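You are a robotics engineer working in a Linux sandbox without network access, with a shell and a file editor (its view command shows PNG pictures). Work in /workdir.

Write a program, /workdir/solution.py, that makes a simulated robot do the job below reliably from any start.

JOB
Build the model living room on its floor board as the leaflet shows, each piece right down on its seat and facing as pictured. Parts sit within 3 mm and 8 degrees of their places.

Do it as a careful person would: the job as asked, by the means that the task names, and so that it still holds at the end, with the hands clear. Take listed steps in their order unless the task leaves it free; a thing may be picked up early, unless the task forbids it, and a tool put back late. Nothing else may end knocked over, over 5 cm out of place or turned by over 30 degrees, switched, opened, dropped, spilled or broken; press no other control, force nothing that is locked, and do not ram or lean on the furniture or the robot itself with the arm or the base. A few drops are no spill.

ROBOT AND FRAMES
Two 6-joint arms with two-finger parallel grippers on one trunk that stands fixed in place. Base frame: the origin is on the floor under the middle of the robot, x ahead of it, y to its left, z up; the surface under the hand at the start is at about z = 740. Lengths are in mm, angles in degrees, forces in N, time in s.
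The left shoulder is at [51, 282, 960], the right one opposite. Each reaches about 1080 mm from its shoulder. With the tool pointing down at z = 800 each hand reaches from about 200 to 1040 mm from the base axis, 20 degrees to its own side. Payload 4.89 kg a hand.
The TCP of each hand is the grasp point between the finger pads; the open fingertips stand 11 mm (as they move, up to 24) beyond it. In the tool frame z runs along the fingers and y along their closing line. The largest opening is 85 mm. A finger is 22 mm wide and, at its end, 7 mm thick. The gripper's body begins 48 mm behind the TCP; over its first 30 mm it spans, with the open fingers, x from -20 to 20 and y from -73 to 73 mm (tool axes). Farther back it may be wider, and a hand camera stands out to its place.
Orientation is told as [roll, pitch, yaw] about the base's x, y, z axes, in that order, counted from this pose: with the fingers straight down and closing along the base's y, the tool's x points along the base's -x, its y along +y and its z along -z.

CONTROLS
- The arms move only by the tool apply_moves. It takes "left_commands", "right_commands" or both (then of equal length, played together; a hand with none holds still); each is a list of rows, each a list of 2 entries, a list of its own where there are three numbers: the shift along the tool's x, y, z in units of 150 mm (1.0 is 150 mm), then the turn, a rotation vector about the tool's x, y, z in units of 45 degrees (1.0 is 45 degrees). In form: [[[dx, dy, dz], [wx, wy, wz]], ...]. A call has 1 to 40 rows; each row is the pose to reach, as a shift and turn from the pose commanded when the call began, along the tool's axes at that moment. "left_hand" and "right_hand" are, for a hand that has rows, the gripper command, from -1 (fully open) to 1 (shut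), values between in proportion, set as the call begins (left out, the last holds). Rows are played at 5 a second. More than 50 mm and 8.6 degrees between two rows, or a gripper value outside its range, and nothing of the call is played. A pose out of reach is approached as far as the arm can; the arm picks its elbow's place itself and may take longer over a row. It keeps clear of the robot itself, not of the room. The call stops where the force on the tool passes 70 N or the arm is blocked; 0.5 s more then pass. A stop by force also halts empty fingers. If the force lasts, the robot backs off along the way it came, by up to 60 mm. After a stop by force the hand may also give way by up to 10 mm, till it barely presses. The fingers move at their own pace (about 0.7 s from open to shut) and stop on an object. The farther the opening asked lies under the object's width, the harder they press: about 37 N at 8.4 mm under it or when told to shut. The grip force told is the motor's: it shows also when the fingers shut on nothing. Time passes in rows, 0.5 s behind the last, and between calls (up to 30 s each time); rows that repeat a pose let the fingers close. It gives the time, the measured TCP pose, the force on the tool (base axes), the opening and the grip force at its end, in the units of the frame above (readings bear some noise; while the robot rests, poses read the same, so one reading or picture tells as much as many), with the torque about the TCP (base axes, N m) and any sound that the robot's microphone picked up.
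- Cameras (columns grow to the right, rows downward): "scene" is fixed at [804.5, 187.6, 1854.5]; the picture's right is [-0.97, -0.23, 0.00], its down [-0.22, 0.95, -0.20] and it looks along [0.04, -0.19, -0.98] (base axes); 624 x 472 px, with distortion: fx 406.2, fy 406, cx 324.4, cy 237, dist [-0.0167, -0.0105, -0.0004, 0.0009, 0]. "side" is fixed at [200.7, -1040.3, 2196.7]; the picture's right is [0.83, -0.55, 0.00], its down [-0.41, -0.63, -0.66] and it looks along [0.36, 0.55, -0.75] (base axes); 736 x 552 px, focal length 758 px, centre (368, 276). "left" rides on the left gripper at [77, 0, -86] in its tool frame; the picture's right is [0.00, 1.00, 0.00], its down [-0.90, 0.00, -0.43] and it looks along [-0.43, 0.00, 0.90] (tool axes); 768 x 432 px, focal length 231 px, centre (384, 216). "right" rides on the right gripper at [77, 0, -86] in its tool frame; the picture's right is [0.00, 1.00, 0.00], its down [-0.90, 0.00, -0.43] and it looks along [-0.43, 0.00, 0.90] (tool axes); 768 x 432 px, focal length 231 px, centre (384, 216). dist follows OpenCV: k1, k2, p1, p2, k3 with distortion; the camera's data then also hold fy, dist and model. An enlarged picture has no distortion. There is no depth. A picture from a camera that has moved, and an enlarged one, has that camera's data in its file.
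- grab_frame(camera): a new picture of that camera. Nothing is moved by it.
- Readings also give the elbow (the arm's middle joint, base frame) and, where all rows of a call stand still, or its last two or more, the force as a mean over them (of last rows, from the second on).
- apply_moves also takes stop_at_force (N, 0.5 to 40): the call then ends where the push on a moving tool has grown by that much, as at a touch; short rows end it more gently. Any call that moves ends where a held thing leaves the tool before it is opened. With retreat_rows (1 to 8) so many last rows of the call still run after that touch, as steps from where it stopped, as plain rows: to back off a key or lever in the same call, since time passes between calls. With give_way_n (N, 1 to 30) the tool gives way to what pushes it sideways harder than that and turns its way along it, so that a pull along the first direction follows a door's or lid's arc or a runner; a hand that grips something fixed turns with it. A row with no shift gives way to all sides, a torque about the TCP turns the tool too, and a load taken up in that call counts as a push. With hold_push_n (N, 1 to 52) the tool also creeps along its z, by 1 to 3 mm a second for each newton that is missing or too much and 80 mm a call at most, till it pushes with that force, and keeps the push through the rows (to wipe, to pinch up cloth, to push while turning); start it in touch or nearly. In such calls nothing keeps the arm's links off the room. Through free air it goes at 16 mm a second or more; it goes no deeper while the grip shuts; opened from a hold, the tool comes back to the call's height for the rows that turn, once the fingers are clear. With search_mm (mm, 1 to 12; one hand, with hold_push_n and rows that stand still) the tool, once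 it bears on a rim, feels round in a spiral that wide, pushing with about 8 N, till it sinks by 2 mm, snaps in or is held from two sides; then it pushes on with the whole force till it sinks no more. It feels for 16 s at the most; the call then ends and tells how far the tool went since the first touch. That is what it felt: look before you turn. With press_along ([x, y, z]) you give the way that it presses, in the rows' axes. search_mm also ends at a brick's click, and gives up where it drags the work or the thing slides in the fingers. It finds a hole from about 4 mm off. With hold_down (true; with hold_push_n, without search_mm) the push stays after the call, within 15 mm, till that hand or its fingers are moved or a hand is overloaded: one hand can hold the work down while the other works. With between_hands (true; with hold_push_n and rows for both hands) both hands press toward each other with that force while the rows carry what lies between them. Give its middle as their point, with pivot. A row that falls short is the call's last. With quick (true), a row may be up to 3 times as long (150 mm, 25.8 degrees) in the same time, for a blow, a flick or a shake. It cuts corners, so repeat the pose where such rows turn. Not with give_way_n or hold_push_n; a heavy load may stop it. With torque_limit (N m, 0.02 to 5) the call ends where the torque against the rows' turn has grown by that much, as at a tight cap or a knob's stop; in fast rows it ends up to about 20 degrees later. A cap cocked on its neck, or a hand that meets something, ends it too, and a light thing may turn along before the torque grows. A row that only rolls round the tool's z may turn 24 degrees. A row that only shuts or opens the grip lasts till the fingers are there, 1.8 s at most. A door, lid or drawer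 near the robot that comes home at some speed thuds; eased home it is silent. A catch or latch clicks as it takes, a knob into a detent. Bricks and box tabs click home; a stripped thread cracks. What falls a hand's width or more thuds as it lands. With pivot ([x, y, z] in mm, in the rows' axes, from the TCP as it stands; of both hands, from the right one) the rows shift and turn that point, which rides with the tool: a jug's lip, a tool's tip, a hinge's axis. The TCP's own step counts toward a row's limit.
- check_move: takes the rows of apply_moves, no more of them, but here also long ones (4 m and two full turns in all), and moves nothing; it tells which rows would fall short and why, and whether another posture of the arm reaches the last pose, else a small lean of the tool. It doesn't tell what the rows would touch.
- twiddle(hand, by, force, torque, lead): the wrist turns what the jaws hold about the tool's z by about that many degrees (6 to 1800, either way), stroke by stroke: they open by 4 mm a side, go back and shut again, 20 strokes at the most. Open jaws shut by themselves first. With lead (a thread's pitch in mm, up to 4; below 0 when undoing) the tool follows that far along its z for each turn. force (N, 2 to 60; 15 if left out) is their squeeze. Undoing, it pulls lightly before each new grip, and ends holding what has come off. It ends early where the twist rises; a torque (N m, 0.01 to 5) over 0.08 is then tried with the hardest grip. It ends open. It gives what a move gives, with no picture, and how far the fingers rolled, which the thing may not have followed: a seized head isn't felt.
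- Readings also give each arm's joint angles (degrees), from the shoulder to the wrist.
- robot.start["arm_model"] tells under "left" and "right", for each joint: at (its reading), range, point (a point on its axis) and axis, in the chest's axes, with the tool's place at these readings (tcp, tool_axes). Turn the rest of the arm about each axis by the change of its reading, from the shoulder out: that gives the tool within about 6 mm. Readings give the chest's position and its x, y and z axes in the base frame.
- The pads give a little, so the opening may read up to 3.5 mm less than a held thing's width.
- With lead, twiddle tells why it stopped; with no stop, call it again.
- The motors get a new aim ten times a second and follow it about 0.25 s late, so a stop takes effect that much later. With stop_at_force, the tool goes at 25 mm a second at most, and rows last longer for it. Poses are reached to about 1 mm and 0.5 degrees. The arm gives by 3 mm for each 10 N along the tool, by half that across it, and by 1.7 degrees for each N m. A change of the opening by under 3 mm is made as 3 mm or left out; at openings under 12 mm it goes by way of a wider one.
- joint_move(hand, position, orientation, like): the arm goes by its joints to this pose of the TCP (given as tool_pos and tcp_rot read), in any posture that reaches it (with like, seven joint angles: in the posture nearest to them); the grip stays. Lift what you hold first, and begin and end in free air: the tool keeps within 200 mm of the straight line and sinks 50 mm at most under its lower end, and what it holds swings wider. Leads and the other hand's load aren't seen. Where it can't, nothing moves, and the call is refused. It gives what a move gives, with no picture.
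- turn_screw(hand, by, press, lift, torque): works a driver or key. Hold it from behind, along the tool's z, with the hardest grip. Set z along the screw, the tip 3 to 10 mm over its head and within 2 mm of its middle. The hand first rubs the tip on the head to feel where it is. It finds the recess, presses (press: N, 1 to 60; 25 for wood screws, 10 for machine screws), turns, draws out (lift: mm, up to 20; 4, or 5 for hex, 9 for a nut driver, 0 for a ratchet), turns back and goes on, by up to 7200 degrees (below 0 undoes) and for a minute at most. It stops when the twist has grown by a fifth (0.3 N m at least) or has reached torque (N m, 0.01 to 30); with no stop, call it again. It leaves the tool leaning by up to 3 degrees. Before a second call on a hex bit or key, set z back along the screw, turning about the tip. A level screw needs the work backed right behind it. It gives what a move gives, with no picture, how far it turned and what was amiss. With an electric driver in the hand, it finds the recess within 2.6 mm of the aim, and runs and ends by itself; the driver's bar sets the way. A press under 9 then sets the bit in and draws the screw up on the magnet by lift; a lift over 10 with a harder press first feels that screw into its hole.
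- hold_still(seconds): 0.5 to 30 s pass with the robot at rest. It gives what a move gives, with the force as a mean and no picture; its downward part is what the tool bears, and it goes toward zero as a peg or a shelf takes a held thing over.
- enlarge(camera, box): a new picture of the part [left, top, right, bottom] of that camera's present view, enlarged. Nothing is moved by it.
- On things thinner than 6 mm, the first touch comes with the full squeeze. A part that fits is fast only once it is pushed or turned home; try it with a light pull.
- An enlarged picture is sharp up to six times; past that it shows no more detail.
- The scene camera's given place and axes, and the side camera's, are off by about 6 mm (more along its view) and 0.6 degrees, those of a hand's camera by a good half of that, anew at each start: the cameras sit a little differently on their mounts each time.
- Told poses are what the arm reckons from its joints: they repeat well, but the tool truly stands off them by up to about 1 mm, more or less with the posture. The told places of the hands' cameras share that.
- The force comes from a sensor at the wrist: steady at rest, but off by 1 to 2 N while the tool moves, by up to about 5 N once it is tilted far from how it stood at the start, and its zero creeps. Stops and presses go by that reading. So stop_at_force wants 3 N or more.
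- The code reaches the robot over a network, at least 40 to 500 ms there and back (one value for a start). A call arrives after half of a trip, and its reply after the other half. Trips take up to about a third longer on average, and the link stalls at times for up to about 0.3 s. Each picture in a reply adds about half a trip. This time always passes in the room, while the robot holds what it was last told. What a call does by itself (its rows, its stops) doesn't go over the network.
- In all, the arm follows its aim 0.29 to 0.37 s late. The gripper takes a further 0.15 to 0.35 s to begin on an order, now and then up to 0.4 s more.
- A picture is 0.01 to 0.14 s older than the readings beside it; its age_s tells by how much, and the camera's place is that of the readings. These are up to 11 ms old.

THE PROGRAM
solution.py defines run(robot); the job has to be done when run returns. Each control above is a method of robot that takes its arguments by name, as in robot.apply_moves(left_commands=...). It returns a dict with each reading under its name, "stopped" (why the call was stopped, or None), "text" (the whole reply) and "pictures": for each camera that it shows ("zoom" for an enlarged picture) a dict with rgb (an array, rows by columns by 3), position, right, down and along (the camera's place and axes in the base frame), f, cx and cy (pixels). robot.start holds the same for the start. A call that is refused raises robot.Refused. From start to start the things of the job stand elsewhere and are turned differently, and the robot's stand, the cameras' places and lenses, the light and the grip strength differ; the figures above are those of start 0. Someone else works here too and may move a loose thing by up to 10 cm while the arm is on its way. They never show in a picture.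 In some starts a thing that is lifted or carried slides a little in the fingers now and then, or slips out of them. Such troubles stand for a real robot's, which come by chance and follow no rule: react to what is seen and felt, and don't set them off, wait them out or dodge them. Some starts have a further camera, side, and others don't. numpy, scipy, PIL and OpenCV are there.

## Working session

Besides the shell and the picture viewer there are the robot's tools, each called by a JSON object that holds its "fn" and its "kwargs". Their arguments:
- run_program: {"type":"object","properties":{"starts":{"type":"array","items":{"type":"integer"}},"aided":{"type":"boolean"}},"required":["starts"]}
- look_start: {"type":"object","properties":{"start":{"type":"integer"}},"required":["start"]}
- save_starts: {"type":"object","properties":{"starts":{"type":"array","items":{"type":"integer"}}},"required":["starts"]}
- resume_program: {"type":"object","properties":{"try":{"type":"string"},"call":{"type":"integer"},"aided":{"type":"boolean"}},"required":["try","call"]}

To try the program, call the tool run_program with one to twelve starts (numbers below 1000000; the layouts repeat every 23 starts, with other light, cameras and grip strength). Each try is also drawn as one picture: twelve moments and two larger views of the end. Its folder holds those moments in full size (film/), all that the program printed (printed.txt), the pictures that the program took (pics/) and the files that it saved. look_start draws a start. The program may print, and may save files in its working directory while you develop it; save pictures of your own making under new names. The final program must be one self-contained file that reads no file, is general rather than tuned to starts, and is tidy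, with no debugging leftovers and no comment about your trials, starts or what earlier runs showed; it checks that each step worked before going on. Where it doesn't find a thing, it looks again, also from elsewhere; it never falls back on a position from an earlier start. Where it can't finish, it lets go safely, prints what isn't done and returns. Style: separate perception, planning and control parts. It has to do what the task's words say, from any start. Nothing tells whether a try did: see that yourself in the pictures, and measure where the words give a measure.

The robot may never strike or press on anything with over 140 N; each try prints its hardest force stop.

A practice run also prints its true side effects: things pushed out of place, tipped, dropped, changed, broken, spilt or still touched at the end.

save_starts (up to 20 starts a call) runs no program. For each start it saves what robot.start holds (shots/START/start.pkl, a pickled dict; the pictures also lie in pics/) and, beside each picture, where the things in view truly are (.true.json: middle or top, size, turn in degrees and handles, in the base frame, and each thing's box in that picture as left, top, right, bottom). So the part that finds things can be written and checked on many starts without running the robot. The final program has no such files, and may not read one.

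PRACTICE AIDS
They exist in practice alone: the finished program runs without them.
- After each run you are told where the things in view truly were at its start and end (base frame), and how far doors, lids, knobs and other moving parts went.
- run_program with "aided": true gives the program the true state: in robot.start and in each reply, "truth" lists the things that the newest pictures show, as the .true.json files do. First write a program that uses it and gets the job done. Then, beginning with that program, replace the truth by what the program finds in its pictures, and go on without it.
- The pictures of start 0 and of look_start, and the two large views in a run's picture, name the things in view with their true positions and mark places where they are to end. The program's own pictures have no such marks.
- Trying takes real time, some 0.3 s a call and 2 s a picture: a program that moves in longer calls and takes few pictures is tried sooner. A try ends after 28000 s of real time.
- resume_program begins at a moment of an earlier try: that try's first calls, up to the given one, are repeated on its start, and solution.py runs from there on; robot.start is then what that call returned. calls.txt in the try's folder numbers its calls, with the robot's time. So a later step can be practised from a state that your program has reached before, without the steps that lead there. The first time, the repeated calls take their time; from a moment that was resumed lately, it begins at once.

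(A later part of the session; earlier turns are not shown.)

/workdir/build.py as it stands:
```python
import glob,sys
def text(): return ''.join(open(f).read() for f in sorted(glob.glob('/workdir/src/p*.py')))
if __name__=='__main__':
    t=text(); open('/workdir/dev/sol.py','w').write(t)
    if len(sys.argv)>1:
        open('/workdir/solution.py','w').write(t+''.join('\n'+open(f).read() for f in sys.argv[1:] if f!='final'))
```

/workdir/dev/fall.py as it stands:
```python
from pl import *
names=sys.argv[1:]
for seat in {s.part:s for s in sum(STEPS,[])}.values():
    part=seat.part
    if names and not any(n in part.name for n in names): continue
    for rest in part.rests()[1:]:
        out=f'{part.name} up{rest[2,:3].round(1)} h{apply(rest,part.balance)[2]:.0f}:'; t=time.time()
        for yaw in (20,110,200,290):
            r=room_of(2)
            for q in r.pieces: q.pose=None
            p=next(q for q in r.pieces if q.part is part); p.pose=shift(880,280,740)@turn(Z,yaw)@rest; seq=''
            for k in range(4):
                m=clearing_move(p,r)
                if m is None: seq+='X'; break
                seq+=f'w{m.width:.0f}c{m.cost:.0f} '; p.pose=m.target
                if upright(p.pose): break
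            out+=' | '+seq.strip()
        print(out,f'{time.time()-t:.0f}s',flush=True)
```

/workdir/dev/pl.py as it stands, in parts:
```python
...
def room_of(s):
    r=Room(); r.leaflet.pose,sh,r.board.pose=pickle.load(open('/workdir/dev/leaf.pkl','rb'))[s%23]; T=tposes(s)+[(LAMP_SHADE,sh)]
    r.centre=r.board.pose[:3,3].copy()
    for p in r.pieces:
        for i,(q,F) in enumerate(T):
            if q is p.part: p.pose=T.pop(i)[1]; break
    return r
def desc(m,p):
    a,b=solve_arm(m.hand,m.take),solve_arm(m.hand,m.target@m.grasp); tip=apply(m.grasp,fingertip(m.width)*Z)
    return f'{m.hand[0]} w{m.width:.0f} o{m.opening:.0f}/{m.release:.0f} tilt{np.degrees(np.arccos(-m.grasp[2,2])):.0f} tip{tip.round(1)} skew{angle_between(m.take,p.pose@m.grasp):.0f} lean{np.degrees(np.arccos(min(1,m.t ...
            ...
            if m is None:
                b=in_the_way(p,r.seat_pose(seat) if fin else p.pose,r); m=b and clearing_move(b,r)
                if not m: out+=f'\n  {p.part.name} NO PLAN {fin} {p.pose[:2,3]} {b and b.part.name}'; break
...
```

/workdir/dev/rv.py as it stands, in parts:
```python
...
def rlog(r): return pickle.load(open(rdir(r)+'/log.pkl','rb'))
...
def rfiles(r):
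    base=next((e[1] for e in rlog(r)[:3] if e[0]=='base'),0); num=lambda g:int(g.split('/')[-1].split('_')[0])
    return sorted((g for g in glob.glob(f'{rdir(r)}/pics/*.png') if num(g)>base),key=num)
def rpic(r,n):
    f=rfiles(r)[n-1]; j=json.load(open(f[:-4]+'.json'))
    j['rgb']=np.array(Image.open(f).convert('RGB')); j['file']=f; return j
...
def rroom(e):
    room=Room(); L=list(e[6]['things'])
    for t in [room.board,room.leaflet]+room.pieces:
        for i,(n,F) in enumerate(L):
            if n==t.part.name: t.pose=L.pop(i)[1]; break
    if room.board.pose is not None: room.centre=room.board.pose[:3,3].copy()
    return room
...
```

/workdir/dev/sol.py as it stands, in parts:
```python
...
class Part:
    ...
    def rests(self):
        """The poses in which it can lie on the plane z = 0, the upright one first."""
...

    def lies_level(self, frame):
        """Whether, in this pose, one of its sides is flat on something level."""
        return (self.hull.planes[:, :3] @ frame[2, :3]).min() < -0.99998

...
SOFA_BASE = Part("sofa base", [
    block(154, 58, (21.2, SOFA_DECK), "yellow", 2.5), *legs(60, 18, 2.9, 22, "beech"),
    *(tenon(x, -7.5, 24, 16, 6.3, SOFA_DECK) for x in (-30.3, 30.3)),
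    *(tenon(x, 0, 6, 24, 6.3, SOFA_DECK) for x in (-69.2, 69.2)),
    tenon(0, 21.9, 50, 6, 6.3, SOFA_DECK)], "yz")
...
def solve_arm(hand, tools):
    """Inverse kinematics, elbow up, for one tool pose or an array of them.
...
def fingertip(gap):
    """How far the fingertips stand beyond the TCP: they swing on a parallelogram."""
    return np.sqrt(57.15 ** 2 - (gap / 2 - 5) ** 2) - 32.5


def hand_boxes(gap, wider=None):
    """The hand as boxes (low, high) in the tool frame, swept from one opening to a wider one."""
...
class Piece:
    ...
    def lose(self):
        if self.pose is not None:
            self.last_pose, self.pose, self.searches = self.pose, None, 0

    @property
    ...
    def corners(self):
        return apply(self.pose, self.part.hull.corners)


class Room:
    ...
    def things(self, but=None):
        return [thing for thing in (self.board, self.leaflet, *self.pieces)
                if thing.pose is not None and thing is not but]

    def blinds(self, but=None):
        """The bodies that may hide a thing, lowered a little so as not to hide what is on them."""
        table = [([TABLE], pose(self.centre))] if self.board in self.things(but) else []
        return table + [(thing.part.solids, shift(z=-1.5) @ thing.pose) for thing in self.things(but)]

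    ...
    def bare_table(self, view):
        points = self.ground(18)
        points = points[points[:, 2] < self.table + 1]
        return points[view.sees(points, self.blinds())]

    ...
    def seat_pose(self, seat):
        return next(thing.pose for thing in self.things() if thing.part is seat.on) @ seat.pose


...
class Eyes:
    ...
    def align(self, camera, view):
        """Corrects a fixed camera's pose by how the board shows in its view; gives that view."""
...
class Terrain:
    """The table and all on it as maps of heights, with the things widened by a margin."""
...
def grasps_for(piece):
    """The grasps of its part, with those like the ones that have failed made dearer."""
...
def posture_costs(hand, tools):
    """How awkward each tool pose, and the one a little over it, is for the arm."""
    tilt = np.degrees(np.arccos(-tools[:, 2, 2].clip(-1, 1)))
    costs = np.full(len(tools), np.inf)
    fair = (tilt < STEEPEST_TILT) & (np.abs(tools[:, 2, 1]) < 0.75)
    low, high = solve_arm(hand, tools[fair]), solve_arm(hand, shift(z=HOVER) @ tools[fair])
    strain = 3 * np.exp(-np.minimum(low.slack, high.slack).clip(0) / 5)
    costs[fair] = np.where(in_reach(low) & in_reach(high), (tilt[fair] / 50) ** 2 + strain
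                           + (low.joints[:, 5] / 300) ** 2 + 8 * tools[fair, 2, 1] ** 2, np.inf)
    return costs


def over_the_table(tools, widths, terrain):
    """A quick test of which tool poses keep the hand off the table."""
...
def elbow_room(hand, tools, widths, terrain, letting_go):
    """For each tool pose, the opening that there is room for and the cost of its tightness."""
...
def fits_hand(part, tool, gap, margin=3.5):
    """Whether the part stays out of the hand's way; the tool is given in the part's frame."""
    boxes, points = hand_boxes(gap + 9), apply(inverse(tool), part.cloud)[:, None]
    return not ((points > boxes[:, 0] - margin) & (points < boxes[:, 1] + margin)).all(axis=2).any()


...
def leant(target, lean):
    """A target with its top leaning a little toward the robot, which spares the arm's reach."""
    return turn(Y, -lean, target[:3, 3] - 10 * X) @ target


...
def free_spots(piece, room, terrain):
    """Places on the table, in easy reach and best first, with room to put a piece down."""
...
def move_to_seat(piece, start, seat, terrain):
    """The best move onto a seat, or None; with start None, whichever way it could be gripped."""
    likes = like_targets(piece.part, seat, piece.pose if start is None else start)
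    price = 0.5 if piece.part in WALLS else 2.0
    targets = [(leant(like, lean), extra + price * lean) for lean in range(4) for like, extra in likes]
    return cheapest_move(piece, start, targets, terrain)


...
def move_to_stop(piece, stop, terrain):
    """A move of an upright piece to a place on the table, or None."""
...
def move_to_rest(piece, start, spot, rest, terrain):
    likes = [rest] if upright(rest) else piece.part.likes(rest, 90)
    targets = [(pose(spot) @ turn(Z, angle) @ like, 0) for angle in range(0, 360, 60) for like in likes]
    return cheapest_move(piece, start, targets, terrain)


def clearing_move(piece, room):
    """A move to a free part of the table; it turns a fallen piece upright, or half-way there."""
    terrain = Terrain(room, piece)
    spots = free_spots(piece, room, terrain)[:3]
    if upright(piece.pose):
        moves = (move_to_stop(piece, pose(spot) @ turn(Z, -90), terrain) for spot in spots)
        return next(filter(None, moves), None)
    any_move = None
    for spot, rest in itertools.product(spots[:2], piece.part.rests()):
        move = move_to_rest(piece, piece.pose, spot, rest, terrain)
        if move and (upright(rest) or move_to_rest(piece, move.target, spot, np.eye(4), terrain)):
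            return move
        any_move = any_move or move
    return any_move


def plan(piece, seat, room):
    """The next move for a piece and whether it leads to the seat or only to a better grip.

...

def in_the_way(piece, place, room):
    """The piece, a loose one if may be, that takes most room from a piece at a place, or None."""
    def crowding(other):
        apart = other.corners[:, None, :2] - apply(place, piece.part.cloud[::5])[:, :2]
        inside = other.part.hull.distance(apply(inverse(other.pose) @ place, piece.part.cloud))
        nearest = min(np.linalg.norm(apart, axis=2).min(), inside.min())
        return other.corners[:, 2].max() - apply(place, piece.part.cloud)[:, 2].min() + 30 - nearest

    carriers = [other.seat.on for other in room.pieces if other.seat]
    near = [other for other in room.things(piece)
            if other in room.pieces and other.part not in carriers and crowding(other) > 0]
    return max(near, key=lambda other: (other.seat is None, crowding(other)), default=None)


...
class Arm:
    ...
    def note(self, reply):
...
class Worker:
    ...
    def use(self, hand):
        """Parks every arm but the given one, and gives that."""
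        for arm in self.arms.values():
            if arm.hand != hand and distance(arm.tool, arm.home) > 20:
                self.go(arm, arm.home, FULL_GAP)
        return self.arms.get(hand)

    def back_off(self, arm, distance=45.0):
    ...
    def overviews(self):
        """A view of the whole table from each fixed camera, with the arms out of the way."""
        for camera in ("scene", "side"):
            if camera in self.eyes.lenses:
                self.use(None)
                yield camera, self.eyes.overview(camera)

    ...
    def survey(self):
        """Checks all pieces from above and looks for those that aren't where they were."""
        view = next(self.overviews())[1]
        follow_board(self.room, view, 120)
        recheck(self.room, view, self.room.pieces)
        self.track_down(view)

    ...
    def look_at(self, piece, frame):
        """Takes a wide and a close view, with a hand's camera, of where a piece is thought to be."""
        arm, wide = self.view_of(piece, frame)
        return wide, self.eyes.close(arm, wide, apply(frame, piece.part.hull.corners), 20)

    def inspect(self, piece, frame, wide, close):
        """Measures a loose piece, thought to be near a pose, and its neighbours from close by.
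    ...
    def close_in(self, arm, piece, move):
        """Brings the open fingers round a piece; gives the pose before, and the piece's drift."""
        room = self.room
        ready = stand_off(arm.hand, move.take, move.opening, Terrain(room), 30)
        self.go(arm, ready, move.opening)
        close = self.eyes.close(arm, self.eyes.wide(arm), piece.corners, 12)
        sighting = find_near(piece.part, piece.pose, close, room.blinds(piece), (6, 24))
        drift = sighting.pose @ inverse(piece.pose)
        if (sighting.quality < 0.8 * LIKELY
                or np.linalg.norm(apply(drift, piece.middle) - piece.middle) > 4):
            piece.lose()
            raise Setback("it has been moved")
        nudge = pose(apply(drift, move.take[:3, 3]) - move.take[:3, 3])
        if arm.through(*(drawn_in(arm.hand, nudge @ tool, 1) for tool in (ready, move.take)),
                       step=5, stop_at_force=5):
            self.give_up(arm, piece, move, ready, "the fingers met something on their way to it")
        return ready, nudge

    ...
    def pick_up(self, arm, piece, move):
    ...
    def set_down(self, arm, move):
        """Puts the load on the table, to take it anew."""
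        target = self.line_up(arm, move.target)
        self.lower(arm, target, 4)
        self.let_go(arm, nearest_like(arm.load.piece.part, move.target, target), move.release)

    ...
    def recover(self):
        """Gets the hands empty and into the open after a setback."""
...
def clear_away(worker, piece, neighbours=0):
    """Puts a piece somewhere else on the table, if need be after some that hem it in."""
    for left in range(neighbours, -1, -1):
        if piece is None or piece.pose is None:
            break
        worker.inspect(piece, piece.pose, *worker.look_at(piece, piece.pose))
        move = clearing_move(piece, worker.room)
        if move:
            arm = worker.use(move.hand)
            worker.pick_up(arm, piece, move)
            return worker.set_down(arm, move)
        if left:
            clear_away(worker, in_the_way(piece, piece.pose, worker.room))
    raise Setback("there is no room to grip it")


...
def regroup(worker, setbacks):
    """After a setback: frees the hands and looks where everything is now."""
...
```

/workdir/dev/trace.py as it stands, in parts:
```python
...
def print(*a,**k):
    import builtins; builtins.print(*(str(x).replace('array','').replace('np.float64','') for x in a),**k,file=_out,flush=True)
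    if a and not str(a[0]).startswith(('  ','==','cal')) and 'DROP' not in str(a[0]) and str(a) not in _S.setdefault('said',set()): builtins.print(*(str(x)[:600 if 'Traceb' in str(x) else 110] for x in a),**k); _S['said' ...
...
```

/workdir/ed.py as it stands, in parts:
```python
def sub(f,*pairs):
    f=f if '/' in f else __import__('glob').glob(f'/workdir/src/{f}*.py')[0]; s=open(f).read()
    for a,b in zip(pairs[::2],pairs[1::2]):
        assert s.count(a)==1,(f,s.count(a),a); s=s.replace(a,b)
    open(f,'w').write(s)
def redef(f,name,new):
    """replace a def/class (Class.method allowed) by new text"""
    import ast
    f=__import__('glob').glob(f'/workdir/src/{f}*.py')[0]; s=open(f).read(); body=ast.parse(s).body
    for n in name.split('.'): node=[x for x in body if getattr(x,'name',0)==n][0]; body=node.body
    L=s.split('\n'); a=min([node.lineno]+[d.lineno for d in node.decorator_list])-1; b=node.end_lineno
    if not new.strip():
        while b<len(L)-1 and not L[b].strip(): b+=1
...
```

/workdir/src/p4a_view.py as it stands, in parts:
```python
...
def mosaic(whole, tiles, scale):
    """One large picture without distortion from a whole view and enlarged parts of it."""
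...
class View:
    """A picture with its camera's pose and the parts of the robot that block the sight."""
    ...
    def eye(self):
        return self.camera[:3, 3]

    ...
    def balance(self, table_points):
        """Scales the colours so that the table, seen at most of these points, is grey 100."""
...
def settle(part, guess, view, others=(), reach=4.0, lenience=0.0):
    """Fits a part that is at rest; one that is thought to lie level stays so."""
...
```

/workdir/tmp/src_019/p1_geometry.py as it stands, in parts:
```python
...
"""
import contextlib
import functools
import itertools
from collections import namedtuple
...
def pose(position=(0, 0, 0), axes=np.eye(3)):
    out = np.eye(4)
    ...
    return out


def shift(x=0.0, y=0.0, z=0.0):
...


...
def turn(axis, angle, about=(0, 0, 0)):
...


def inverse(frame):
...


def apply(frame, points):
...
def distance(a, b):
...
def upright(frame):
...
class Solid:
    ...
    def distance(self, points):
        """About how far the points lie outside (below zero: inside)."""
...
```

```bash
cd /workdir && grep -n "def upright" -A4 src/p1_geometry.py && cat > tmp/e1.py <<'E'
from ed import *
sub('p4b','''            self.last_pose, self.pose, self.searches = self.pose, None, 0
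''','''            self.last_pose, self.pose, self.seat, self.searches = self.pose, None, None, 0
''','''    def blinds(self, but=None):''','''    def without(self, pieces):
        """The room as it would be with these pieces gone."""
        room = copy.copy(self)
        room.pieces = [piece for piece in self.pieces if piece not in pieces]
        return room

    def blinds(self, but=None):''')
sub('p1','import contextlib\n','import contextlib\nimport copy\n')
sub('p2','''    def lies_level(self, frame):''','''    def tiptoes(self):
        """Poses in which it leans on the plane z = 0 and from which it falls back on its feet."""
        foot = np.abs(self.hull.corners[self.hull.corners[:, 2] < 1]).max(axis=0)
        leans = np.minimum(0.8 * np.degrees(np.arctan2(foot, self.balance[2])), 44)
        frames = [turn(axis, side * lean) for axis, lean in zip((Y, X), leans) for side in (1, -1)]
        return [shift(z=-apply(frame, self.hull.corners)[:, 2].min()) @ frame for frame in frames]

    def lies_level(self, frame):''')
sub('p5','np.abs(tools[:, 2, 1]) < 0.75','np.abs(tools[:, 2, 1]) < 0.9',
'''    targets = [(leant(like, lean), extra + price * lean) for lean in range(4) for like, extra in likes]
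''','''    targets = [(leant(like, lean), extra + price * lean + 8 * (lean > 3))
               for lean in (0, 1, 2, 3, 5) for like, extra in likes]
''')
redef('p5','clearing_move','''def clearing_move(piece, room):
    """A move to a free part of the table; it turns a fallen piece upright, or part of the way."""
    def moves_to(rests):
        for spot, rest in itertools.product(spots[:2], rests):
            if move := move_to_rest(piece, piece.pose, spot, rest, terrain):
                yield spot, move

    terrain = Terrain(room, piece)
    spots, aimless = free_spots(piece, room, terrain)[:3], []
    if upright(piece.pose):
        moves = (move_to_stop(piece, pose(spot) @ turn(Z, -90), terrain) for spot in spots)
        return next(filter(None, moves), None)
    for spot, move in moves_to(piece.part.rests()):
        if upright(move.target) or move_to_rest(piece, move.target, spot, np.eye(4), terrain):
            return move
        aimless.append((spot, move))
    return next(itertools.chain(moves_to(piece.part.tiptoes()), aimless), (None, None))[1]
''')
redef('p5','in_the_way','''def in_the_way(piece, room, seat=None):
    """The piece, a loose one if may be, that keeps the hands from a piece or its seat, or None."""
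    def crowding(other):
        apart = np.linalg.norm(other.corners[:, None, :2] - cloud[::5, :2], axis=2).min()
        inside = other.part.hull.distance(apply(inverse(other.pose), cloud)).min()
        return other.corners[:, 2].max() - cloud[:, 2].min() + 50 - min(apart, inside)

    def free_of(others):
        if seat is None:
            return clearing_move(piece, room.without(others))
        return move_to_seat(piece, None, seat, Terrain(room.without(others), piece))

    cloud = apply(piece.pose if seat is None else seat, piece.part.cloud)
    carriers = [other.seat.on for other in room.pieces if other.seat]
    near = [other for other in room.things(piece)
            if other in room.pieces and other.part not in carriers and crowding(other) > 0]
    near.sort(key=lambda other: (other.seat is not None, -crowding(other)))
    if not (near and free_of(near)):
        return None
    return next(other for count, other in enumerate(near, 1) if free_of(near[:count]))
''')
sub('p7','in_the_way(piece, piece.pose, worker.room)','in_the_way(piece, worker.room)','in_the_way(piece, place, room)','in_the_way(piece, room, place)')
sub('dev/pl.py','in_the_way(p,r.seat_pose(seat) if fin else p.pose,r)','in_the_way(p,r,r.seat_pose(seat) if fin else None)')
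sub('dev/fall.py',"if upright(p.pose): break","if p.pose[2,2]>.65: break")
E
PYTHONPATH=. python3 tmp/e1.py && python3 build.py && cd dev && cat > a8.py <<'E'
from pl import *
import cProfile,pstats
r=room_of(2)
for q in r.pieces: q.pose=None
p=next(q for q in r.pieces if q.part is SOFA_BASE); p.pose=shift(780,280,740)@turn(Z,20)@SOFA_BASE.rests()[int(sys.argv[1])]
grasps_for(p)
pr=cProfile.Profile(); pr.enable(); t=time.time(); m=clearing_move(p,r); pr.disable(); print(time.time()-t,m and (desc(m,p),m.target[2,:3].round(2)))
pstats.Stats(pr).sort_stats('cumtime').print_stats(9)
E
(timeout 500 python3 a8.py 1 | cut -c1-130 | grep -v "^$" > ../tmp/f1.txt & timeout 500 python3 a8.py 5 | cut -c1-130 | grep -v "^$" > ../tmp/f2.txt; wait); cat ../tmp/f1.txt ../tmp/f2.txt
```

```text
84:def upright(frame):
85-    return frame[2, 2] > 0.9
86-
87-
88-def level(resting, frame):
77.18903827667236 ('l w11 o29/22 tilt90 tip[-36.   19.5  26.6] skew0 lean44 sl387/59 j6 31/-25 c10.5', array([-0.69,  0.  ,  0.72]
         1652983 function calls in 77.183 seconds
   Ordered by: cumulative time
   List reduced from 197 to 9 due to restriction <9>
   ncalls  tottime  percall  cumtime  percall filename:lineno(function)
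        1    0.000    0.000   77.188   77.188 /workdir/dev/sol.py:1913(clearing_move)
       17    0.001    0.000   77.106    4.536 /workdir/dev/sol.py:1907(move_to_rest)
       17    0.003    0.000   77.091    4.535 /workdir/dev/sol.py:1776(cheapest_move)
      204    3.188    0.016   77.088    0.378 /workdir/dev/sol.py:1743(best_move)
        7    0.000    0.000   75.342   10.763 /workdir/dev/sol.py:1915(moves_to)
    35205   29.198    0.001   52.778    0.001 /workdir/dev/sol.py:1737(fits_hand)
    90861   20.325    0.000   20.325    0.000 {method 'reduce' of 'numpy.ufunc' objects}
    36023    0.151    0.000   19.026    0.001 {method 'all' of 'numpy.ndarray' objects}
16.75104308128357 ('l w58 o76/69 tilt180 tip[ 0.   0.  32.6] skew0 lean180 sl194/197 j6 20/0 c1.1', array([-0.,  0., -1.]))
         449935 function calls in 16.744 seconds
   Ordered by: cumulative time
   List reduced from 197 to 9 due to restriction <9>
   ncalls  tottime  percall  cumtime  percall filename:lineno(function)
        1    0.000    0.000   16.748   16.748 /workdir/dev/sol.py:1913(clearing_move)
       22    0.001    0.000   16.656    0.757 /workdir/dev/sol.py:1907(move_to_rest)
       22    0.004    0.000   16.638    0.756 /workdir/dev/sol.py:1776(cheapest_move)
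      264    3.703    0.014   16.634    0.063 /workdir/dev/sol.py:1743(best_move)
        4    0.000    0.000   15.713    3.928 /workdir/dev/sol.py:1915(moves_to)
      528    1.273    0.002    9.684    0.018 /workdir/dev/sol.py:1698(posture_costs)
     1060    4.485    0.004    7.724    0.007 /workdir/dev/sol.py:506(solve_arm)
        1    0.000    0.000    6.334    6.334 {built-in method builtins.next}
      528    1.177    0.002    1.904    0.004 /workdir/dev/sol.py:1710(over_the_table)
```

```bash
cd /workdir && cat > tmp/e1.py <<'E'
from ed import *
sub('p2','np.minimum(0.8 * np.degrees(np.arctan2(foot, self.balance[2])), 44)','0.8 * np.degrees(np.arctan2(foot, self.balance[2]))')
sub('p6','''                or np.linalg.norm(apply(drift, piece.middle) - piece.middle) > 4):
            piece.lose()
''','''                or np.linalg.norm(apply(drift, piece.middle) - piece.middle) > 4):
            if piece.attempts > 1:
                piece.failed_grasps.append(move.grasp)
            piece.lose()
''')
E
PYTHONPATH=. python3 tmp/e1.py && python3 build.py && cd dev && timeout 500 python3 a8.py 5 | head -1; cat resume.py; sed -n 1,12p ../runs/019_start39/calls.txt | cut -c1-100; grep -n "sofa base" ../runs/019_start39/trace.txt | head -8
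```

```text
17.55129313468933 ('l w58 o76/69 tilt180 tip[ 0.   0.  32.6] skew0 lean180 sl194/197 j6 20/0 c1.1', array([-0.,  0., -1.]))
# resume.py RUN CALL [extra files]: solution.py that starts with the state known at that call
from rv import *
import re,subprocess
r,call=sys.argv[1],int(sys.argv[2]); n=0; last=None; cal=None
for e in rlog(r):
    if e[0]=='call':
        n+=1
        if n>call: break
    elif e[0]=='fit': last=e
    elif e[0]=='cal': cal=e[1]
    elif e[0]=='base': n=e[1]
if cal is None:
    l=next(l for l in open(rdir(r)+'/trace.txt') if l.startswith('cal')); g=[np.array(x.split(),float) for x in re.findall(r'\[([^\]]*)\]',l)[1:4]]
    cal=({'left':motion(g[0]),'right':motion(g[1])},{'left':g[2],'right':-g[2]})
things=[(a,F.round(5).tolist()) for a,F in last[6]['things']]
open('/workdir/tmp/state.py','w').write(f'''
def _bearings(w):
    L={things}
    _S['calls']={call}; _S['log'].append(('base',{call})); _S['begun']=1
    for t in [w.room.board,w.room.leaflet]+w.room.pieces:
        for i,(n,F) in enumerate(L):
            if n==t.part.name:
                F=np.array(L.pop(i)[1]); u,_,v=np.linalg.svd(F[:3,:3]); t.pose=pose(F[:3,3],u@v); break
    w.room.centre=w.room.board.pose[:3,3].copy()
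    for seat in sum(STEPS,[]):
        for p in w.room.loose():
            if p.part is seat.part and any(t.part is seat.on for t in w.room.things()) and distance(p.pose,w.room.seat_pose(seat))<.2: p.seat=seat
    w.eyes.lenses={{}}
    for c in ('scene','side','left','right'):
        with contextlib.suppress(w.eyes.robot.Refused): w.eyes.lenses[c]=w.eyes.robot.grab_frame(camera=c)['pictures'][c]; w.eyes.mount_error[c]=np.eye(4)
    w.eyes.mount_error.update({{k:np.array(v) for k,v in { {k:v.tolist() for k,v in cal[0].items() if k in HANDS} }.items()}})
    w.eyes.arm_error={{k:np.array(v) for k,v in { {k:v.tolist() for k,v in cal[1].items()} }.items()}}
    _S['log'].append(('cal',(w.eyes.mount_error,w.eyes.arm_error)))
    for a in w.arms.values(): w.eyes.wide(a); a.set_gap(FULL_GAP)
    if 'experiment' in _G: experiment(w); raise Setback('experiment over')
    w.recover(); w.eyes.align(*next(w.overviews())); w.survey()
Worker.get_bearings=_bearings
''')
subprocess.run(['python3','build.py','dev/trace.py','tmp/state.py']+sys.argv[3:],cwd='/workdir')
1 2.9 s apply_moves
2 5.7 s apply_moves
3 5.8 s grab_frame
4 6.0 s enlarge
5 6.2 s enlarge
6 6.4 s enlarge
7 6.5 s enlarge
8 6.7 s enlarge
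9 6.9 s enlarge
10 7.1 s enlarge
11 7.2 s enlarge
12 7.4 s enlarge
38:== sofa base #0 call 91 t 213 real 420
39:   near p55 sofa base q0.91 sh1.00 [ 1.1 -0.2  0.0]
41:   near p57 sofa base q0.90 sh1.00 [-0.2  0.1  0.0]
44:sofa base: DROP
47:   search p68 sofa base x6 q0.74 [709.3 115.8 778.3] [-0.0  0.0 -1.0] q0.74 [709.3 115.8 778.3] [-0.0  0.0 -1.0]
49:   tumbled p69 sofa base q0.91 sh1.00 [707.6 116.4 764.2] [-0.0  0.3 -1.0] lead [709.3 115.8 759.1]
50:   near p73 sofa base q0.84 sh1.00 [ 0.1  0.1 -0.2]
52:== sofa base #0 call 126 t 326 real 584
```

```bash
cd /workdir/dev && cat > a9.py <<'E'
from pl import *
r=room_of(2)
for q in r.pieces: q.pose=None
p=next(q for q in r.pieces if q.part is SOFA_BASE); p.pose=shift(780,280,740)@turn(Z,20)@SOFA_BASE.rests()[5]
T=Terrain(r,p); poses,widths,centres,costs=grasps_for(p); print([t[2,:].round(2) for t in SOFA_BASE.tiptoes()],r.table,free_spots(p,r,T)[:2])
tilt=np.degrees(np.arccos(-(p.pose@poses)[:,2,2])); k=np.flatnonzero((tilt>54)&(tilt<71)&(widths>50)); print(len(k))
k=k[over_the_table(p.pose@poses[k],widths[k],T)]; print(len(k),np.unique(tilt[k].round()))
k=k[np.isfinite(posture_costs('left',p.pose@poses[k]))]; print(len(k))
k=k[np.isfinite(elbow_room('left',p.pose@poses[k],widths[k],T,False)[1])]; print(len(k),np.unique(tilt[k].round()))
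E
python3 a9.py
```

```text
[array([-0.8 ,  0.  ,  0.6 , 49.17]), array([ 0.8 ,  0.  ,  0.6 , 49.17]), array([0.  , 0.48, 0.88, 9.37]), array([ 0.  , -0.48,  0.88,  9.37])] 740.0 [array([777.75, 284.08, 740.  ]), array([627.75, 254.08, 740.  ])]
3308
830 [55. 60. 65.]
472
196 [55. 60. 65.]
```

```bash
cd /workdir/dev && cat >> a9.py <<'E'
k=k[[fits_hand(SOFA_BASE,poses[i],widths[i]) for i in k]]; print(len(k),np.unique(tilt[k].round()),np.unique(centres[k,0].round()))
for tt in SOFA_BASE.tiptoes()[:2]:
  for a in range(0,360,60):
    G=shift(777,284,740)@turn(Z,a)@tt; c=posture_costs('left',G@poses[k]); print(a,np.isfinite(c).sum(),np.isfinite(c+elbow_room('left',G@poses[k],widths[k],T,True)[1]).sum(),end='; ')
E
python3 a9.py | tail -2
```

```text
  40.  41.  42.  44.  45.  46.  48.  49.  50.  52.  53.  54.  56.  57.  58.  60.  61.  64.  65.  68.  71.  72.]
0 0 0; 60 0 0; 120 0 0; 180 0 0; 240 0 0; 300 0 0; 0 0 0; 60 0 0; 120 0 0; 180 0 0; 240 0 0; 300 0 0; 
```

```bash
cd /workdir/dev && cat >> a9.py <<'E'
G=shift(777,284,740)@SOFA_BASE.tiptoes()[0]; print(); print(G.round(2)); tl=G@poses[k]; print(np.unique(tl[:,2,2].round(2))); P=solve_arm('left',tl[tl[:,2,2]<-.3]); print(P.joints[:3].round(),P.slack[:3])
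E
python3 a9.py | tail -9
```

```text
74 [55.] [-32. -31. -28. -27. -26. -24. -23. -22. -20. -19. -18. -16. -15. -14. -12. -11.  -8.  16.  20.  21.  22.  24.  25.  26.  28.  29.  30.  32.  33.  34.  36.  37.  38.
  40.  41.  42.  44.  45.  46.  48.  49.  50.  52.  53.  54.  56.  57.  58.  60.  61.  64.  65.  68.  71.  72.]
0 0 0; 60 0 0; 120 0 0; 180 0 0; 240 0 0; 300 0 0; 0 0 0; 60 0 0; 120 0 0; 180 0 0; 240 0 0; 300 0 0; 
[[  0.6    0.     0.8  777.  ]
 [  0.     1.     0.   284.  ]
 [ -0.8    0.     0.6  789.17]
 [  0.     0.     0.     1.  ]]
[1.]
[] []
```

```bash
cd /workdir/dev && python3 - <<'E'
exec(open('a9.py').read().split("k=k[[fits")[0])
for t in (60,65):
    kk=k[tilt[k].round()==t]; tips=np.array([apply(poses[i],fingertip(58)*Z) for i in kk]); print(t,len(kk),np.unique(tips[:,0].round()),np.unique(tips[:,2].round(1)))
    i=kk[tips[:,0].argmax()]; b=hand_boxes(67); pts=apply(inverse(poses[i]),SOFA_BASE.cloud)[:,None]; print(((pts>b[:,0]-3.5)&(pts<b[:,1]+3.5)).all(2).sum(0),poses[i][:3,2].round(2))
E
```

```text
[array([-0.8 ,  0.  ,  0.6 , 49.17]), array([ 0.8 ,  0.  ,  0.6 , 49.17]), array([0.  , 0.48, 0.88, 9.37]), array([ 0.  , -0.48,  0.88,  9.37])] 740.0 [array([777.75, 284.08, 740.  ]), array([627.75, 254.08, 740.  ])]
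3308
830 [55. 60. 65.]
472
196 [55. 60. 65.]
60 18 [64. 68. 72. 76. 80. 84.] [22.1 23.6 25.1 26.6]
[  0   0   0   0   0   0   0   0   0   0 143   0   0] [0.87 0.   0.5 ]
65 2 [84.] [22.1 23.6]
[  0   0   0   0   0   0   0   0   0  57 339   0   0] [0.91 0.   0.42]
```

```bash
cd /workdir && sed -i 's/leans = 0.8 \* np/leans = 0.85 * np/' src/p2_kit.py && python3 build.py && cd dev && python3 - <<'E'
from pl import *
r=room_of(2)
for q in r.pieces: q.pose=None
p=next(q for q in r.pieces if q.part is SOFA_BASE)
for x,y,a in((780,280,20),(880,280,110),(700,-400,60),(950,-350,90)):
    p.pose=shift(x,y,740)@turn(Z,a)@SOFA_BASE.rests()[5]
    for k in range(2):
        m=clearing_move(p,r); print(x,y,a,m and (desc(m,p),m.target[2,:3].round(2),m.target[:2,3].round()))
        if not m or m.target[2,2]>0: break
        p.pose=m.target
E
python3 resume.py 19_39 126; grep -n "^126 \|^125 " ../runs/019_start39/calls.txt
```

```text
780 280 20 ('l w58 o76/69 tilt125 tip[36.   0.  26.6] skew0 lean56 sl342/360 j6 -161/0 c5.9', array([0.83, 0.  , 0.55]), array([778., 284.]))
880 280 110 ('l w58 o76/69 tilt120 tip[-36.    0.   25.1] skew0 lean56 sl186/277 j6 92/0 c5.6', array([-0.83,  0.  ,  0.55]), array([868., 284.]))
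700 -400 60 ('r w58 o76/69 tilt125 tip[-12.    0.   26.6] skew0 lean56 sl122/450 j6 -38/-7 c7.3', array([-0.83,  0.  ,  0.55]), array([ 688., -406.]))
950 -350 90 ('r w58 o76/69 tilt125 tip[36.   0.  26.6] skew0 lean56 sl9/290 j6 58/-6 c6.2', array([0.83, 0.  , 0.55]), array([ 868., -436.]))
125:125 325.7 s grab_frame
126:126 325.9 s enlarge
```

```bash
cd /workdir && cat > tmp/x1.py <<'E'
def experiment(w):
    SB=(Setback,w.robot.Refused); w.recover(); w.eyes.align(*next(w.overviews())); w.survey(); p=next(q for q in w.room.pieces if q.part is SOFA_BASE)
    def do(m): arm=w.use(m.hand); w.pick_up(arm,p,m); w.set_down(arm,m)
    for rnd in range(3):
        for k in range(8):
            try:
                w.inspect(p,p.pose,*w.look_at(p,p.pose)); print('STATE',rnd,k,p.pose[2,:3],p.middle)
                if upright(p.pose): break
                m=clearing_move(p,w.room)
                if not m: return
                do(m)
            except SB as e: print(rnd,k,e); regroup(w,SB)
        if rnd==2: break
        T=Terrain(w.room,p); F=turn(X,50 if rnd else -50); F=shift(z=-apply(F,p.part.hull.corners)[:,2].min())@F
        global upright; u=upright; upright=lambda f:False; m=move_to_rest(p,p.pose,free_spots(p,w.room,T)[0],F,T); upright=u
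        print('TIP',m and m.cost)
        if not m: return
        do(m)
E
sed -i 's/        global upright; u=upright; upright=lambda f:False;/        u=_G["upright"];/; s/; upright=u$//' tmp/x1.py; cd dev && python3 resume.py 19_39 126 tmp/x1.py
```

```text
(no output)
```

{"fn": "resume_program", "kwargs": {"try": "019_start39", "call": 126, "aided": true}}

```text
start 39: the program ran to its end; ended at 764 s after 133 calls; force stops 0; side effects: none; picture: runs/020_start39/film.png
truly, at the start (base frame, mm): model window wall middle [1076.0, 259.0, 797.0], turned -92.0 degrees; model fireplace wall middle [1084.0, -374.0, 797.0], turned -70.0 degrees; model sofa base middle [647.0, 161.0, 759.0], turned -129.0 degrees; model sofa arm middle [873.0, 329.0, 753.0], turned -75.0 degrees; model seat cushion middle [801.0, 162.0, 746.0], turned -90.0 degrees; model sofa arm middle [770.0, 320.0, 753.0], turned -89.0 degrees; model seat cushion middle [890.0, 210.0, 746.0], turned -67.0 degrees; model sofa back middle [983.0, 246.0, 761.0], turned -96.0 degrees; model coffee table middle [732.0, -387.0, 760.0], turned -100.0 degrees; model sideboard middle [970.0, -384.0, 775.0], turned -98.0 degrees; model armchair middle [628.0, -364.0, 766.0], turned -110.0 degrees; model trunk middle [984.0, -522.0, 755.0], turned -105.0 degrees; model pouffe middle [852.0, -317.0, 755.0], turned -99.0 degrees; model side table middle [830.0, -413.0, 762.0], turned -130.0 degrees; model tree middle [809.0, -506.0, 772.0], turned -126.0 degrees; model lamp stand middle [910.0, -325.0, 788.0], turned -90.0 degrees
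truly, at the end (base frame, mm): model window wall middle [1076.0, 259.0, 797.0], turned -92.0 degrees; model fireplace wall middle [1084.0, -374.0, 797.0], turned -70.0 degrees; model sofa base middle [665.0, 162.0, 759.0], turned -180.0 degrees; model sofa arm middle [873.0, 329.0, 753.0], turned -75.0 degrees; model seat cushion middle [801.0, 162.0, 746.0], turned -90.0 degrees; model sofa arm middle [770.0, 320.0, 753.0], turned -89.0 degrees; model seat cushion middle [890.0, 210.0, 746.0], turned -67.0 degrees; model sofa back middle [983.0, 246.0, 761.0], turned -96.0 degrees; model coffee table middle [797.0, -30.0, 775.0], turned -90.0 degrees; model sideboard middle [970.0, -384.0, 775.0], turned -98.0 degrees; model armchair middle [628.0, -364.0, 766.0], turned -110.0 degrees; model trunk middle [984.0, -522.0, 755.0], turned -105.0 degrees; model pouffe middle [795.0, 70.0, 775.0], turned -93.0 degrees; model side table middle [830.0, -413.0, 762.0], turned -130.0 degrees; model tree middle [809.0, -506.0, 772.0], turned -126.0 degrees; model lamp stand middle [910.0, -325.0, 788.0], turned -90.0 degrees
STATE 0 0 [ 0.0 -0.3 -1.0] [707.6 116.7 764.1]
0 0 stopped in row 22 (left hand): the held thing left the tool; the commanded pose is now the measured one
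While clearing the hands: it has slipped out of the fingers
STATE 0 1 [-0.4  0.1 -0.9] [726.2  61.1 783.4]
0 2 it isn't where it was
STATE 0 3 [-0.0  0.0  1.0] [664.6 161.8 759.1]
TIP None
Giving up: experiment over
Not in place: sofa base, seat cushion, seat cushion, sofa arm, sofa arm, trunk, side table, sofa back, lamp st
end calls 259 pics 90 t 763.6 real 710 cpu 326
```

```bash
cd /workdir && grep -v "^   \(board\|way\)" runs/020_start39/trace.txt | sed 's/  */ /g' | cut -c1-150 | head -50
```

```text
 near p26 floor board q0.73 sh0.90 [-0.1 0.0 0.0]
 near p26 floor board q0.73 sh0.90 [1.9 0.0 0.0]
 search p26 sofa base x1
 search p26 sofa base x6 q0.74 [709.3 115.9 778.3] [-0.0 0.0 -1.0] q0.74 [709.3 115.9 778.3] [-0.0 0.0 -1.0]
 tumbled p27 sofa base q0.92 sh1.00 [707.6 116.3 764.4] [ 0.0 -0.3 -1.0] lead [709.3 115.9 759.1]
 near p31 sofa base q0.83 sh1.00 [ 0.1 0.2 -0.2]
 near p33 sofa base q0.84 sh1.00 [0.1 0.3 0.0]
STATE 0 0 [ 0.0 -0.3 -1.0] [707.6 116.7 764.1]
 plan [702.7 118.6] VIA [594.0 164.9] l w58 o62/69 tilt115 tip[-32.0 0.0 20.6] skew0 lean56 sl195/483 c11.9
 from [ 0.0 -0.3 -1.0] to [-0.8 0.0 0.6]
 near p35 sofa base q0.88 sh1.00 [ 0.1 -0.2 0.1]
 held p36 s0.87 len598 [-1.5 0.2 0.4 0.3 0.1 0.2] gap [(58.1, 34)]
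 stop: stopped in row 22 (left hand): the held thing left the tool; the commanded pose is now the measured one
0 0 stopped in row 22 (left hand): the held thing left the tool; the commanded pose is now the measured one
While clearing the hands: it has slipped out of the fingers
 near p46 floor board q0.70 sh0.90 [-0.1 0.0 -0.0]
 near p46 floor board q0.70 sh0.90 [ 1.9 1.0 -0.0]
 search p46 sofa base x6
 tumbled p47 sofa base q0.19 sh0.98 [686.5 67.7 767.8] [-0.2 0.1 -1.0] lead [594.1 165.4 759.2]
 search p59 sofa base x6
 search p60 sofa base x6 q0.39 [750.6 78.2 788.6] [ 0.0 -1.0 0.0]
 tumbled p61 sofa base q0.88 sh1.00 [726.0 60.8 783.2] [-0.4 0.1 -0.9] lead [743.7 60.4 788.6]
 near p65 sofa base q0.86 sh1.00 [ 0.0 0.4 -0.1]
 near p67 sofa base q0.87 sh1.00 [ 0.1 -0.2 0.0]
STATE 0 1 [-0.4 0.1 -0.9] [726.2 61.1 783.4]
 plan [719.1 60.5] VIA [594.0 164.9] l w58 o76/69 tilt125 tip[32.0 0.0 34.1] skew0 lean56 sl31/91 c3.3
 from [-0.4 0.1 -0.9] to [-0.8 0.0 0.6]
 near p69 sofa base q0.83 sh1.00 [-0.2 -0.3 -0.2]
 held p70 s0.95 len155 [-0.1 0.1 -0.2 0.9 -0.2 -0.1] gap [(58.1, 34)]
 held p71 s0.94 len158 [ 0.2 -0.0 0.1 -0.0 0.1 0.0] gap [(58.1, 34)]
 held p71 s0.94 len158 [ 0.0 -0.0 0.0 0.0 0.0 0.0] gap [(58.1, 34)]
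 lower 0.7 off [ 0.0 0.3 0.7 -0.0 -0.0 0.1] F [-1.1 -0.3 1.7]
 near p73 sofa base q0.17 sh1.00 [18.6 9.7 7.5]
0 2 it isn't where it was
 near p83 floor board q0.73 sh0.90 [-0.1 0.0 0.0]
 near p83 floor board q0.73 sh0.90 [1.9 1.0 0.0]
 search p83 sofa base x6 q0.65 [663.6 161.9 740.0] [0.0 0.0 1.0] q0.54 [663.0 161.8 778.3] [-0.0 0.0 -1.0]
 tumbled p84 sofa base q0.86 sh1.00 [664.6 161.7 759.7] [ 0.0 -0.0 1.0] lead [663.6 161.9 759.1]
 near p88 sofa base q0.94 sh1.00 [ 0.3 -0.1 -0.0]
 near p90 sofa base q0.92 sh1.00 [-0.3 0.2 -0.0]
STATE 0 3 [-0.0 0.0 1.0] [664.6 161.8 759.1]
TIP None
Giving up: experiment over
Not in place: sofa base, seat cushion, seat cushion, sofa arm, sofa arm, trunk, side table, sofa back, lamp stand, sideboard, tree, armchair, fireplac
end calls 259 pics 90 t 763.6 real 710 cpu 326
```

View /workdir/runs/020_start39/film.png

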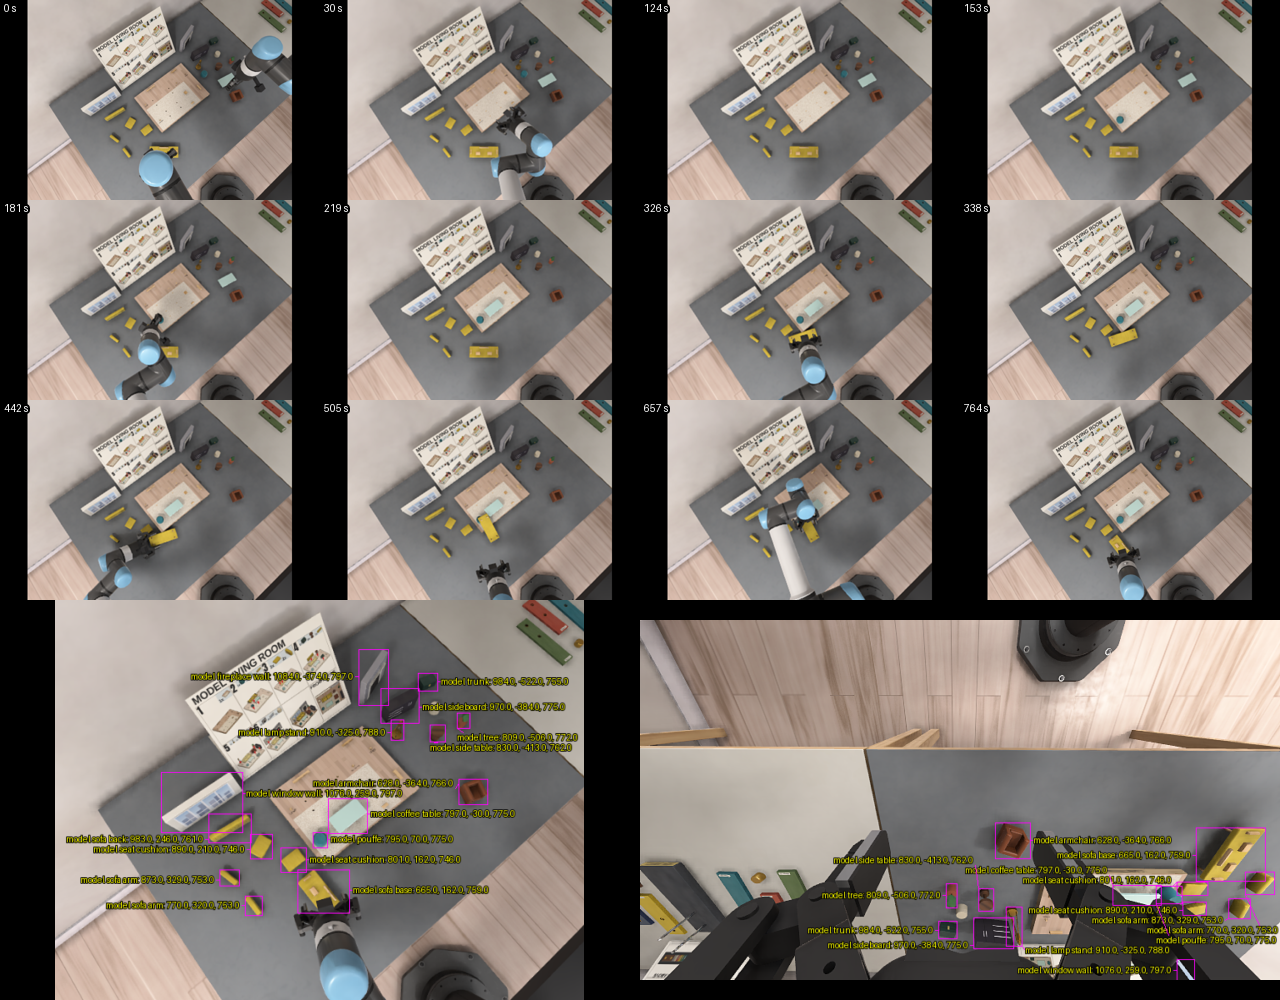

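```bash
cd /workdir && cat > tmp/e1.py <<'E'
from ed import *
sub('p2','''        frames = [turn(axis, side * lean) for axis, lean in zip((Y, X), leans) for side in (1, -1)]
''','''        frames = [turn(axis, side * lean, side * foot)
                  for axis, lean in zip((Y, -X), leans) for side in (1, -1)]
''')
sub('p6','''        for arm in self.arms.values():
            if arm.load and arm.empty:
''','''        for arm in self.arms.values():
            if arm.load:
                arm.note(self.robot.hold_still(seconds=1))
            if arm.load and arm.empty:
''')
E
PYTHONPATH=. python3 tmp/e1.py && python3 build.py && cd dev && cat > b1.py <<'E'
from rv import *
def ovs(r): return [k+1 for k,f in enumerate(rfiles(r)) if f.endswith('scene.png')]
for r in sys.argv[1:]:
    L=rlog(r); o=ovs(r); last=[e for e in L if e[0]=='fit' and e[4]<o[-1]][-1]; room=rroom(last)
    for n in (o[0],o[-1]):
        whole=rpic(r,n); tiles=list(itertools.takewhile(lambda p:'zoom' in p['file'] and p['position'][2]>1500,(rpic(r,k) for k in range(n+1,min(n+14,len(rfiles(r))+1)))))
        cam=[e for e in L if e[0]=='fit' and e[1]=='search' and e[2]!='floor board' and np.linalg.norm(e[5][:3,3]-whole['position'])<80][0][5]
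        v=View(mosaic(whole,tiles,2.5),cam); v.balance(room.bare_table(v)); out=''
        for p in room.pieces:
            if p.pose is None: continue
            s=settle(p.part,p.pose,v,room.blinds(p),lenience=.3); out+=f' {s.quality:.2f}'[0]+f'{s.quality*100:3.0f}'+('*' if s.share<.7 else ' ')
        print(r,'start' if n==o[0] else 'end  ',out,flush=True)
print([p.part.name[-5:] for p in room.pieces])
E
(python3 b1.py 19_45 17_41 17_42 17_43 12_31 > ../tmp/f1.txt & python3 b1.py 17_46 17_58 17_63 12_67 12_49 > ../tmp/f2.txt; wait); cat ../tmp/f1.txt ../tmp/f2.txt
```

```text
19_45 start   10   10   29*  16   17   19   18   10    7    9    4*  12    7   12   17   16   28 
19_45 end     86   94   89*  72   58   91   90   75   37   70   84*  68   11   60    9   76   93 
17_41 start    8   10   10*  10    9   12   18   13    9    3   10   19   15    8   15   10    7 
17_41 end     82   91   84*  58   58   69   78   70   81   67   77   68   76   60   79   81   87 
17_42 start    7   10   11*   7   11    8   12    7    9    4    9*  14   12   10   17   10    5 
17_42 end     81   98   56*  61   58   74   61   85   78   68   69*  85   75   71   81   76   93 
17_43 start   12   10    6*   8   11    9    9   11   11    4    9*  16   11   10   14   10    9 
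17_43 end     71   93   66*  84   87   68   84   74   75   91   73*  87   69   65   77   80   89 
12_31 start    7    8    7*   9    5    9   14   11    9    4    9*  10    9   12   10    9   19 
12_31 end     90   97   74*  46   67   83   88   82   74   76   79*  78   80   66   82   80   76 
['ouffe', 'table', ' base', 'shion', 'shion', 'a arm', 'a arm', 'trunk', 'table', ' back', 'stand', 'board', 'tree', 'chair', ' wall', ' wall', 'shade']
17_46 start   10    9    0*  10    8   13   13   11    8    4    8*  11   10   10    9   12   21 
17_46 end     88   94    0*  72   86   85   80   78   97   96   26*  61   55   69   77   88   74 
17_58 start    8    6   12*  11   14   12   15   12    7    3    6   11   13    8   13    8    4 
17_58 end     79   96   66*  63   57   72   70   70   74   70   75   94   77   63   78   81   93 
17_63 start    5    6    6*  12    6   11   15   12   12    2    6*  14   12    7    9    9    7 
17_63 end     83   89   88*  55   63   91   76   71   76   71   82*  72   76   68   82   81   94 
12_67 start   13   13   11*  13   12   19   19   20   16    9    8*  12   12   13   15   18   33 
12_67 end     72   97   93*  86   95   61   90   82   70   94   85*  56   69   62   77   79   90 
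12_49 start    9    8   11*  10   11   10    8   11    7    4    9*   8    9   10    8    8   22 
12_49 end     70   94   78*  65   62   82   66   63   74   69   72*  70   67   58   79   80   95 
['ouffe', 'table', ' base', 'shion', 'shion', 'a arm', 'a arm', 'trunk', 'table', ' back', 'stand', 'board', 'tree', 'chair', ' wall', ' wall', 'shade']
```

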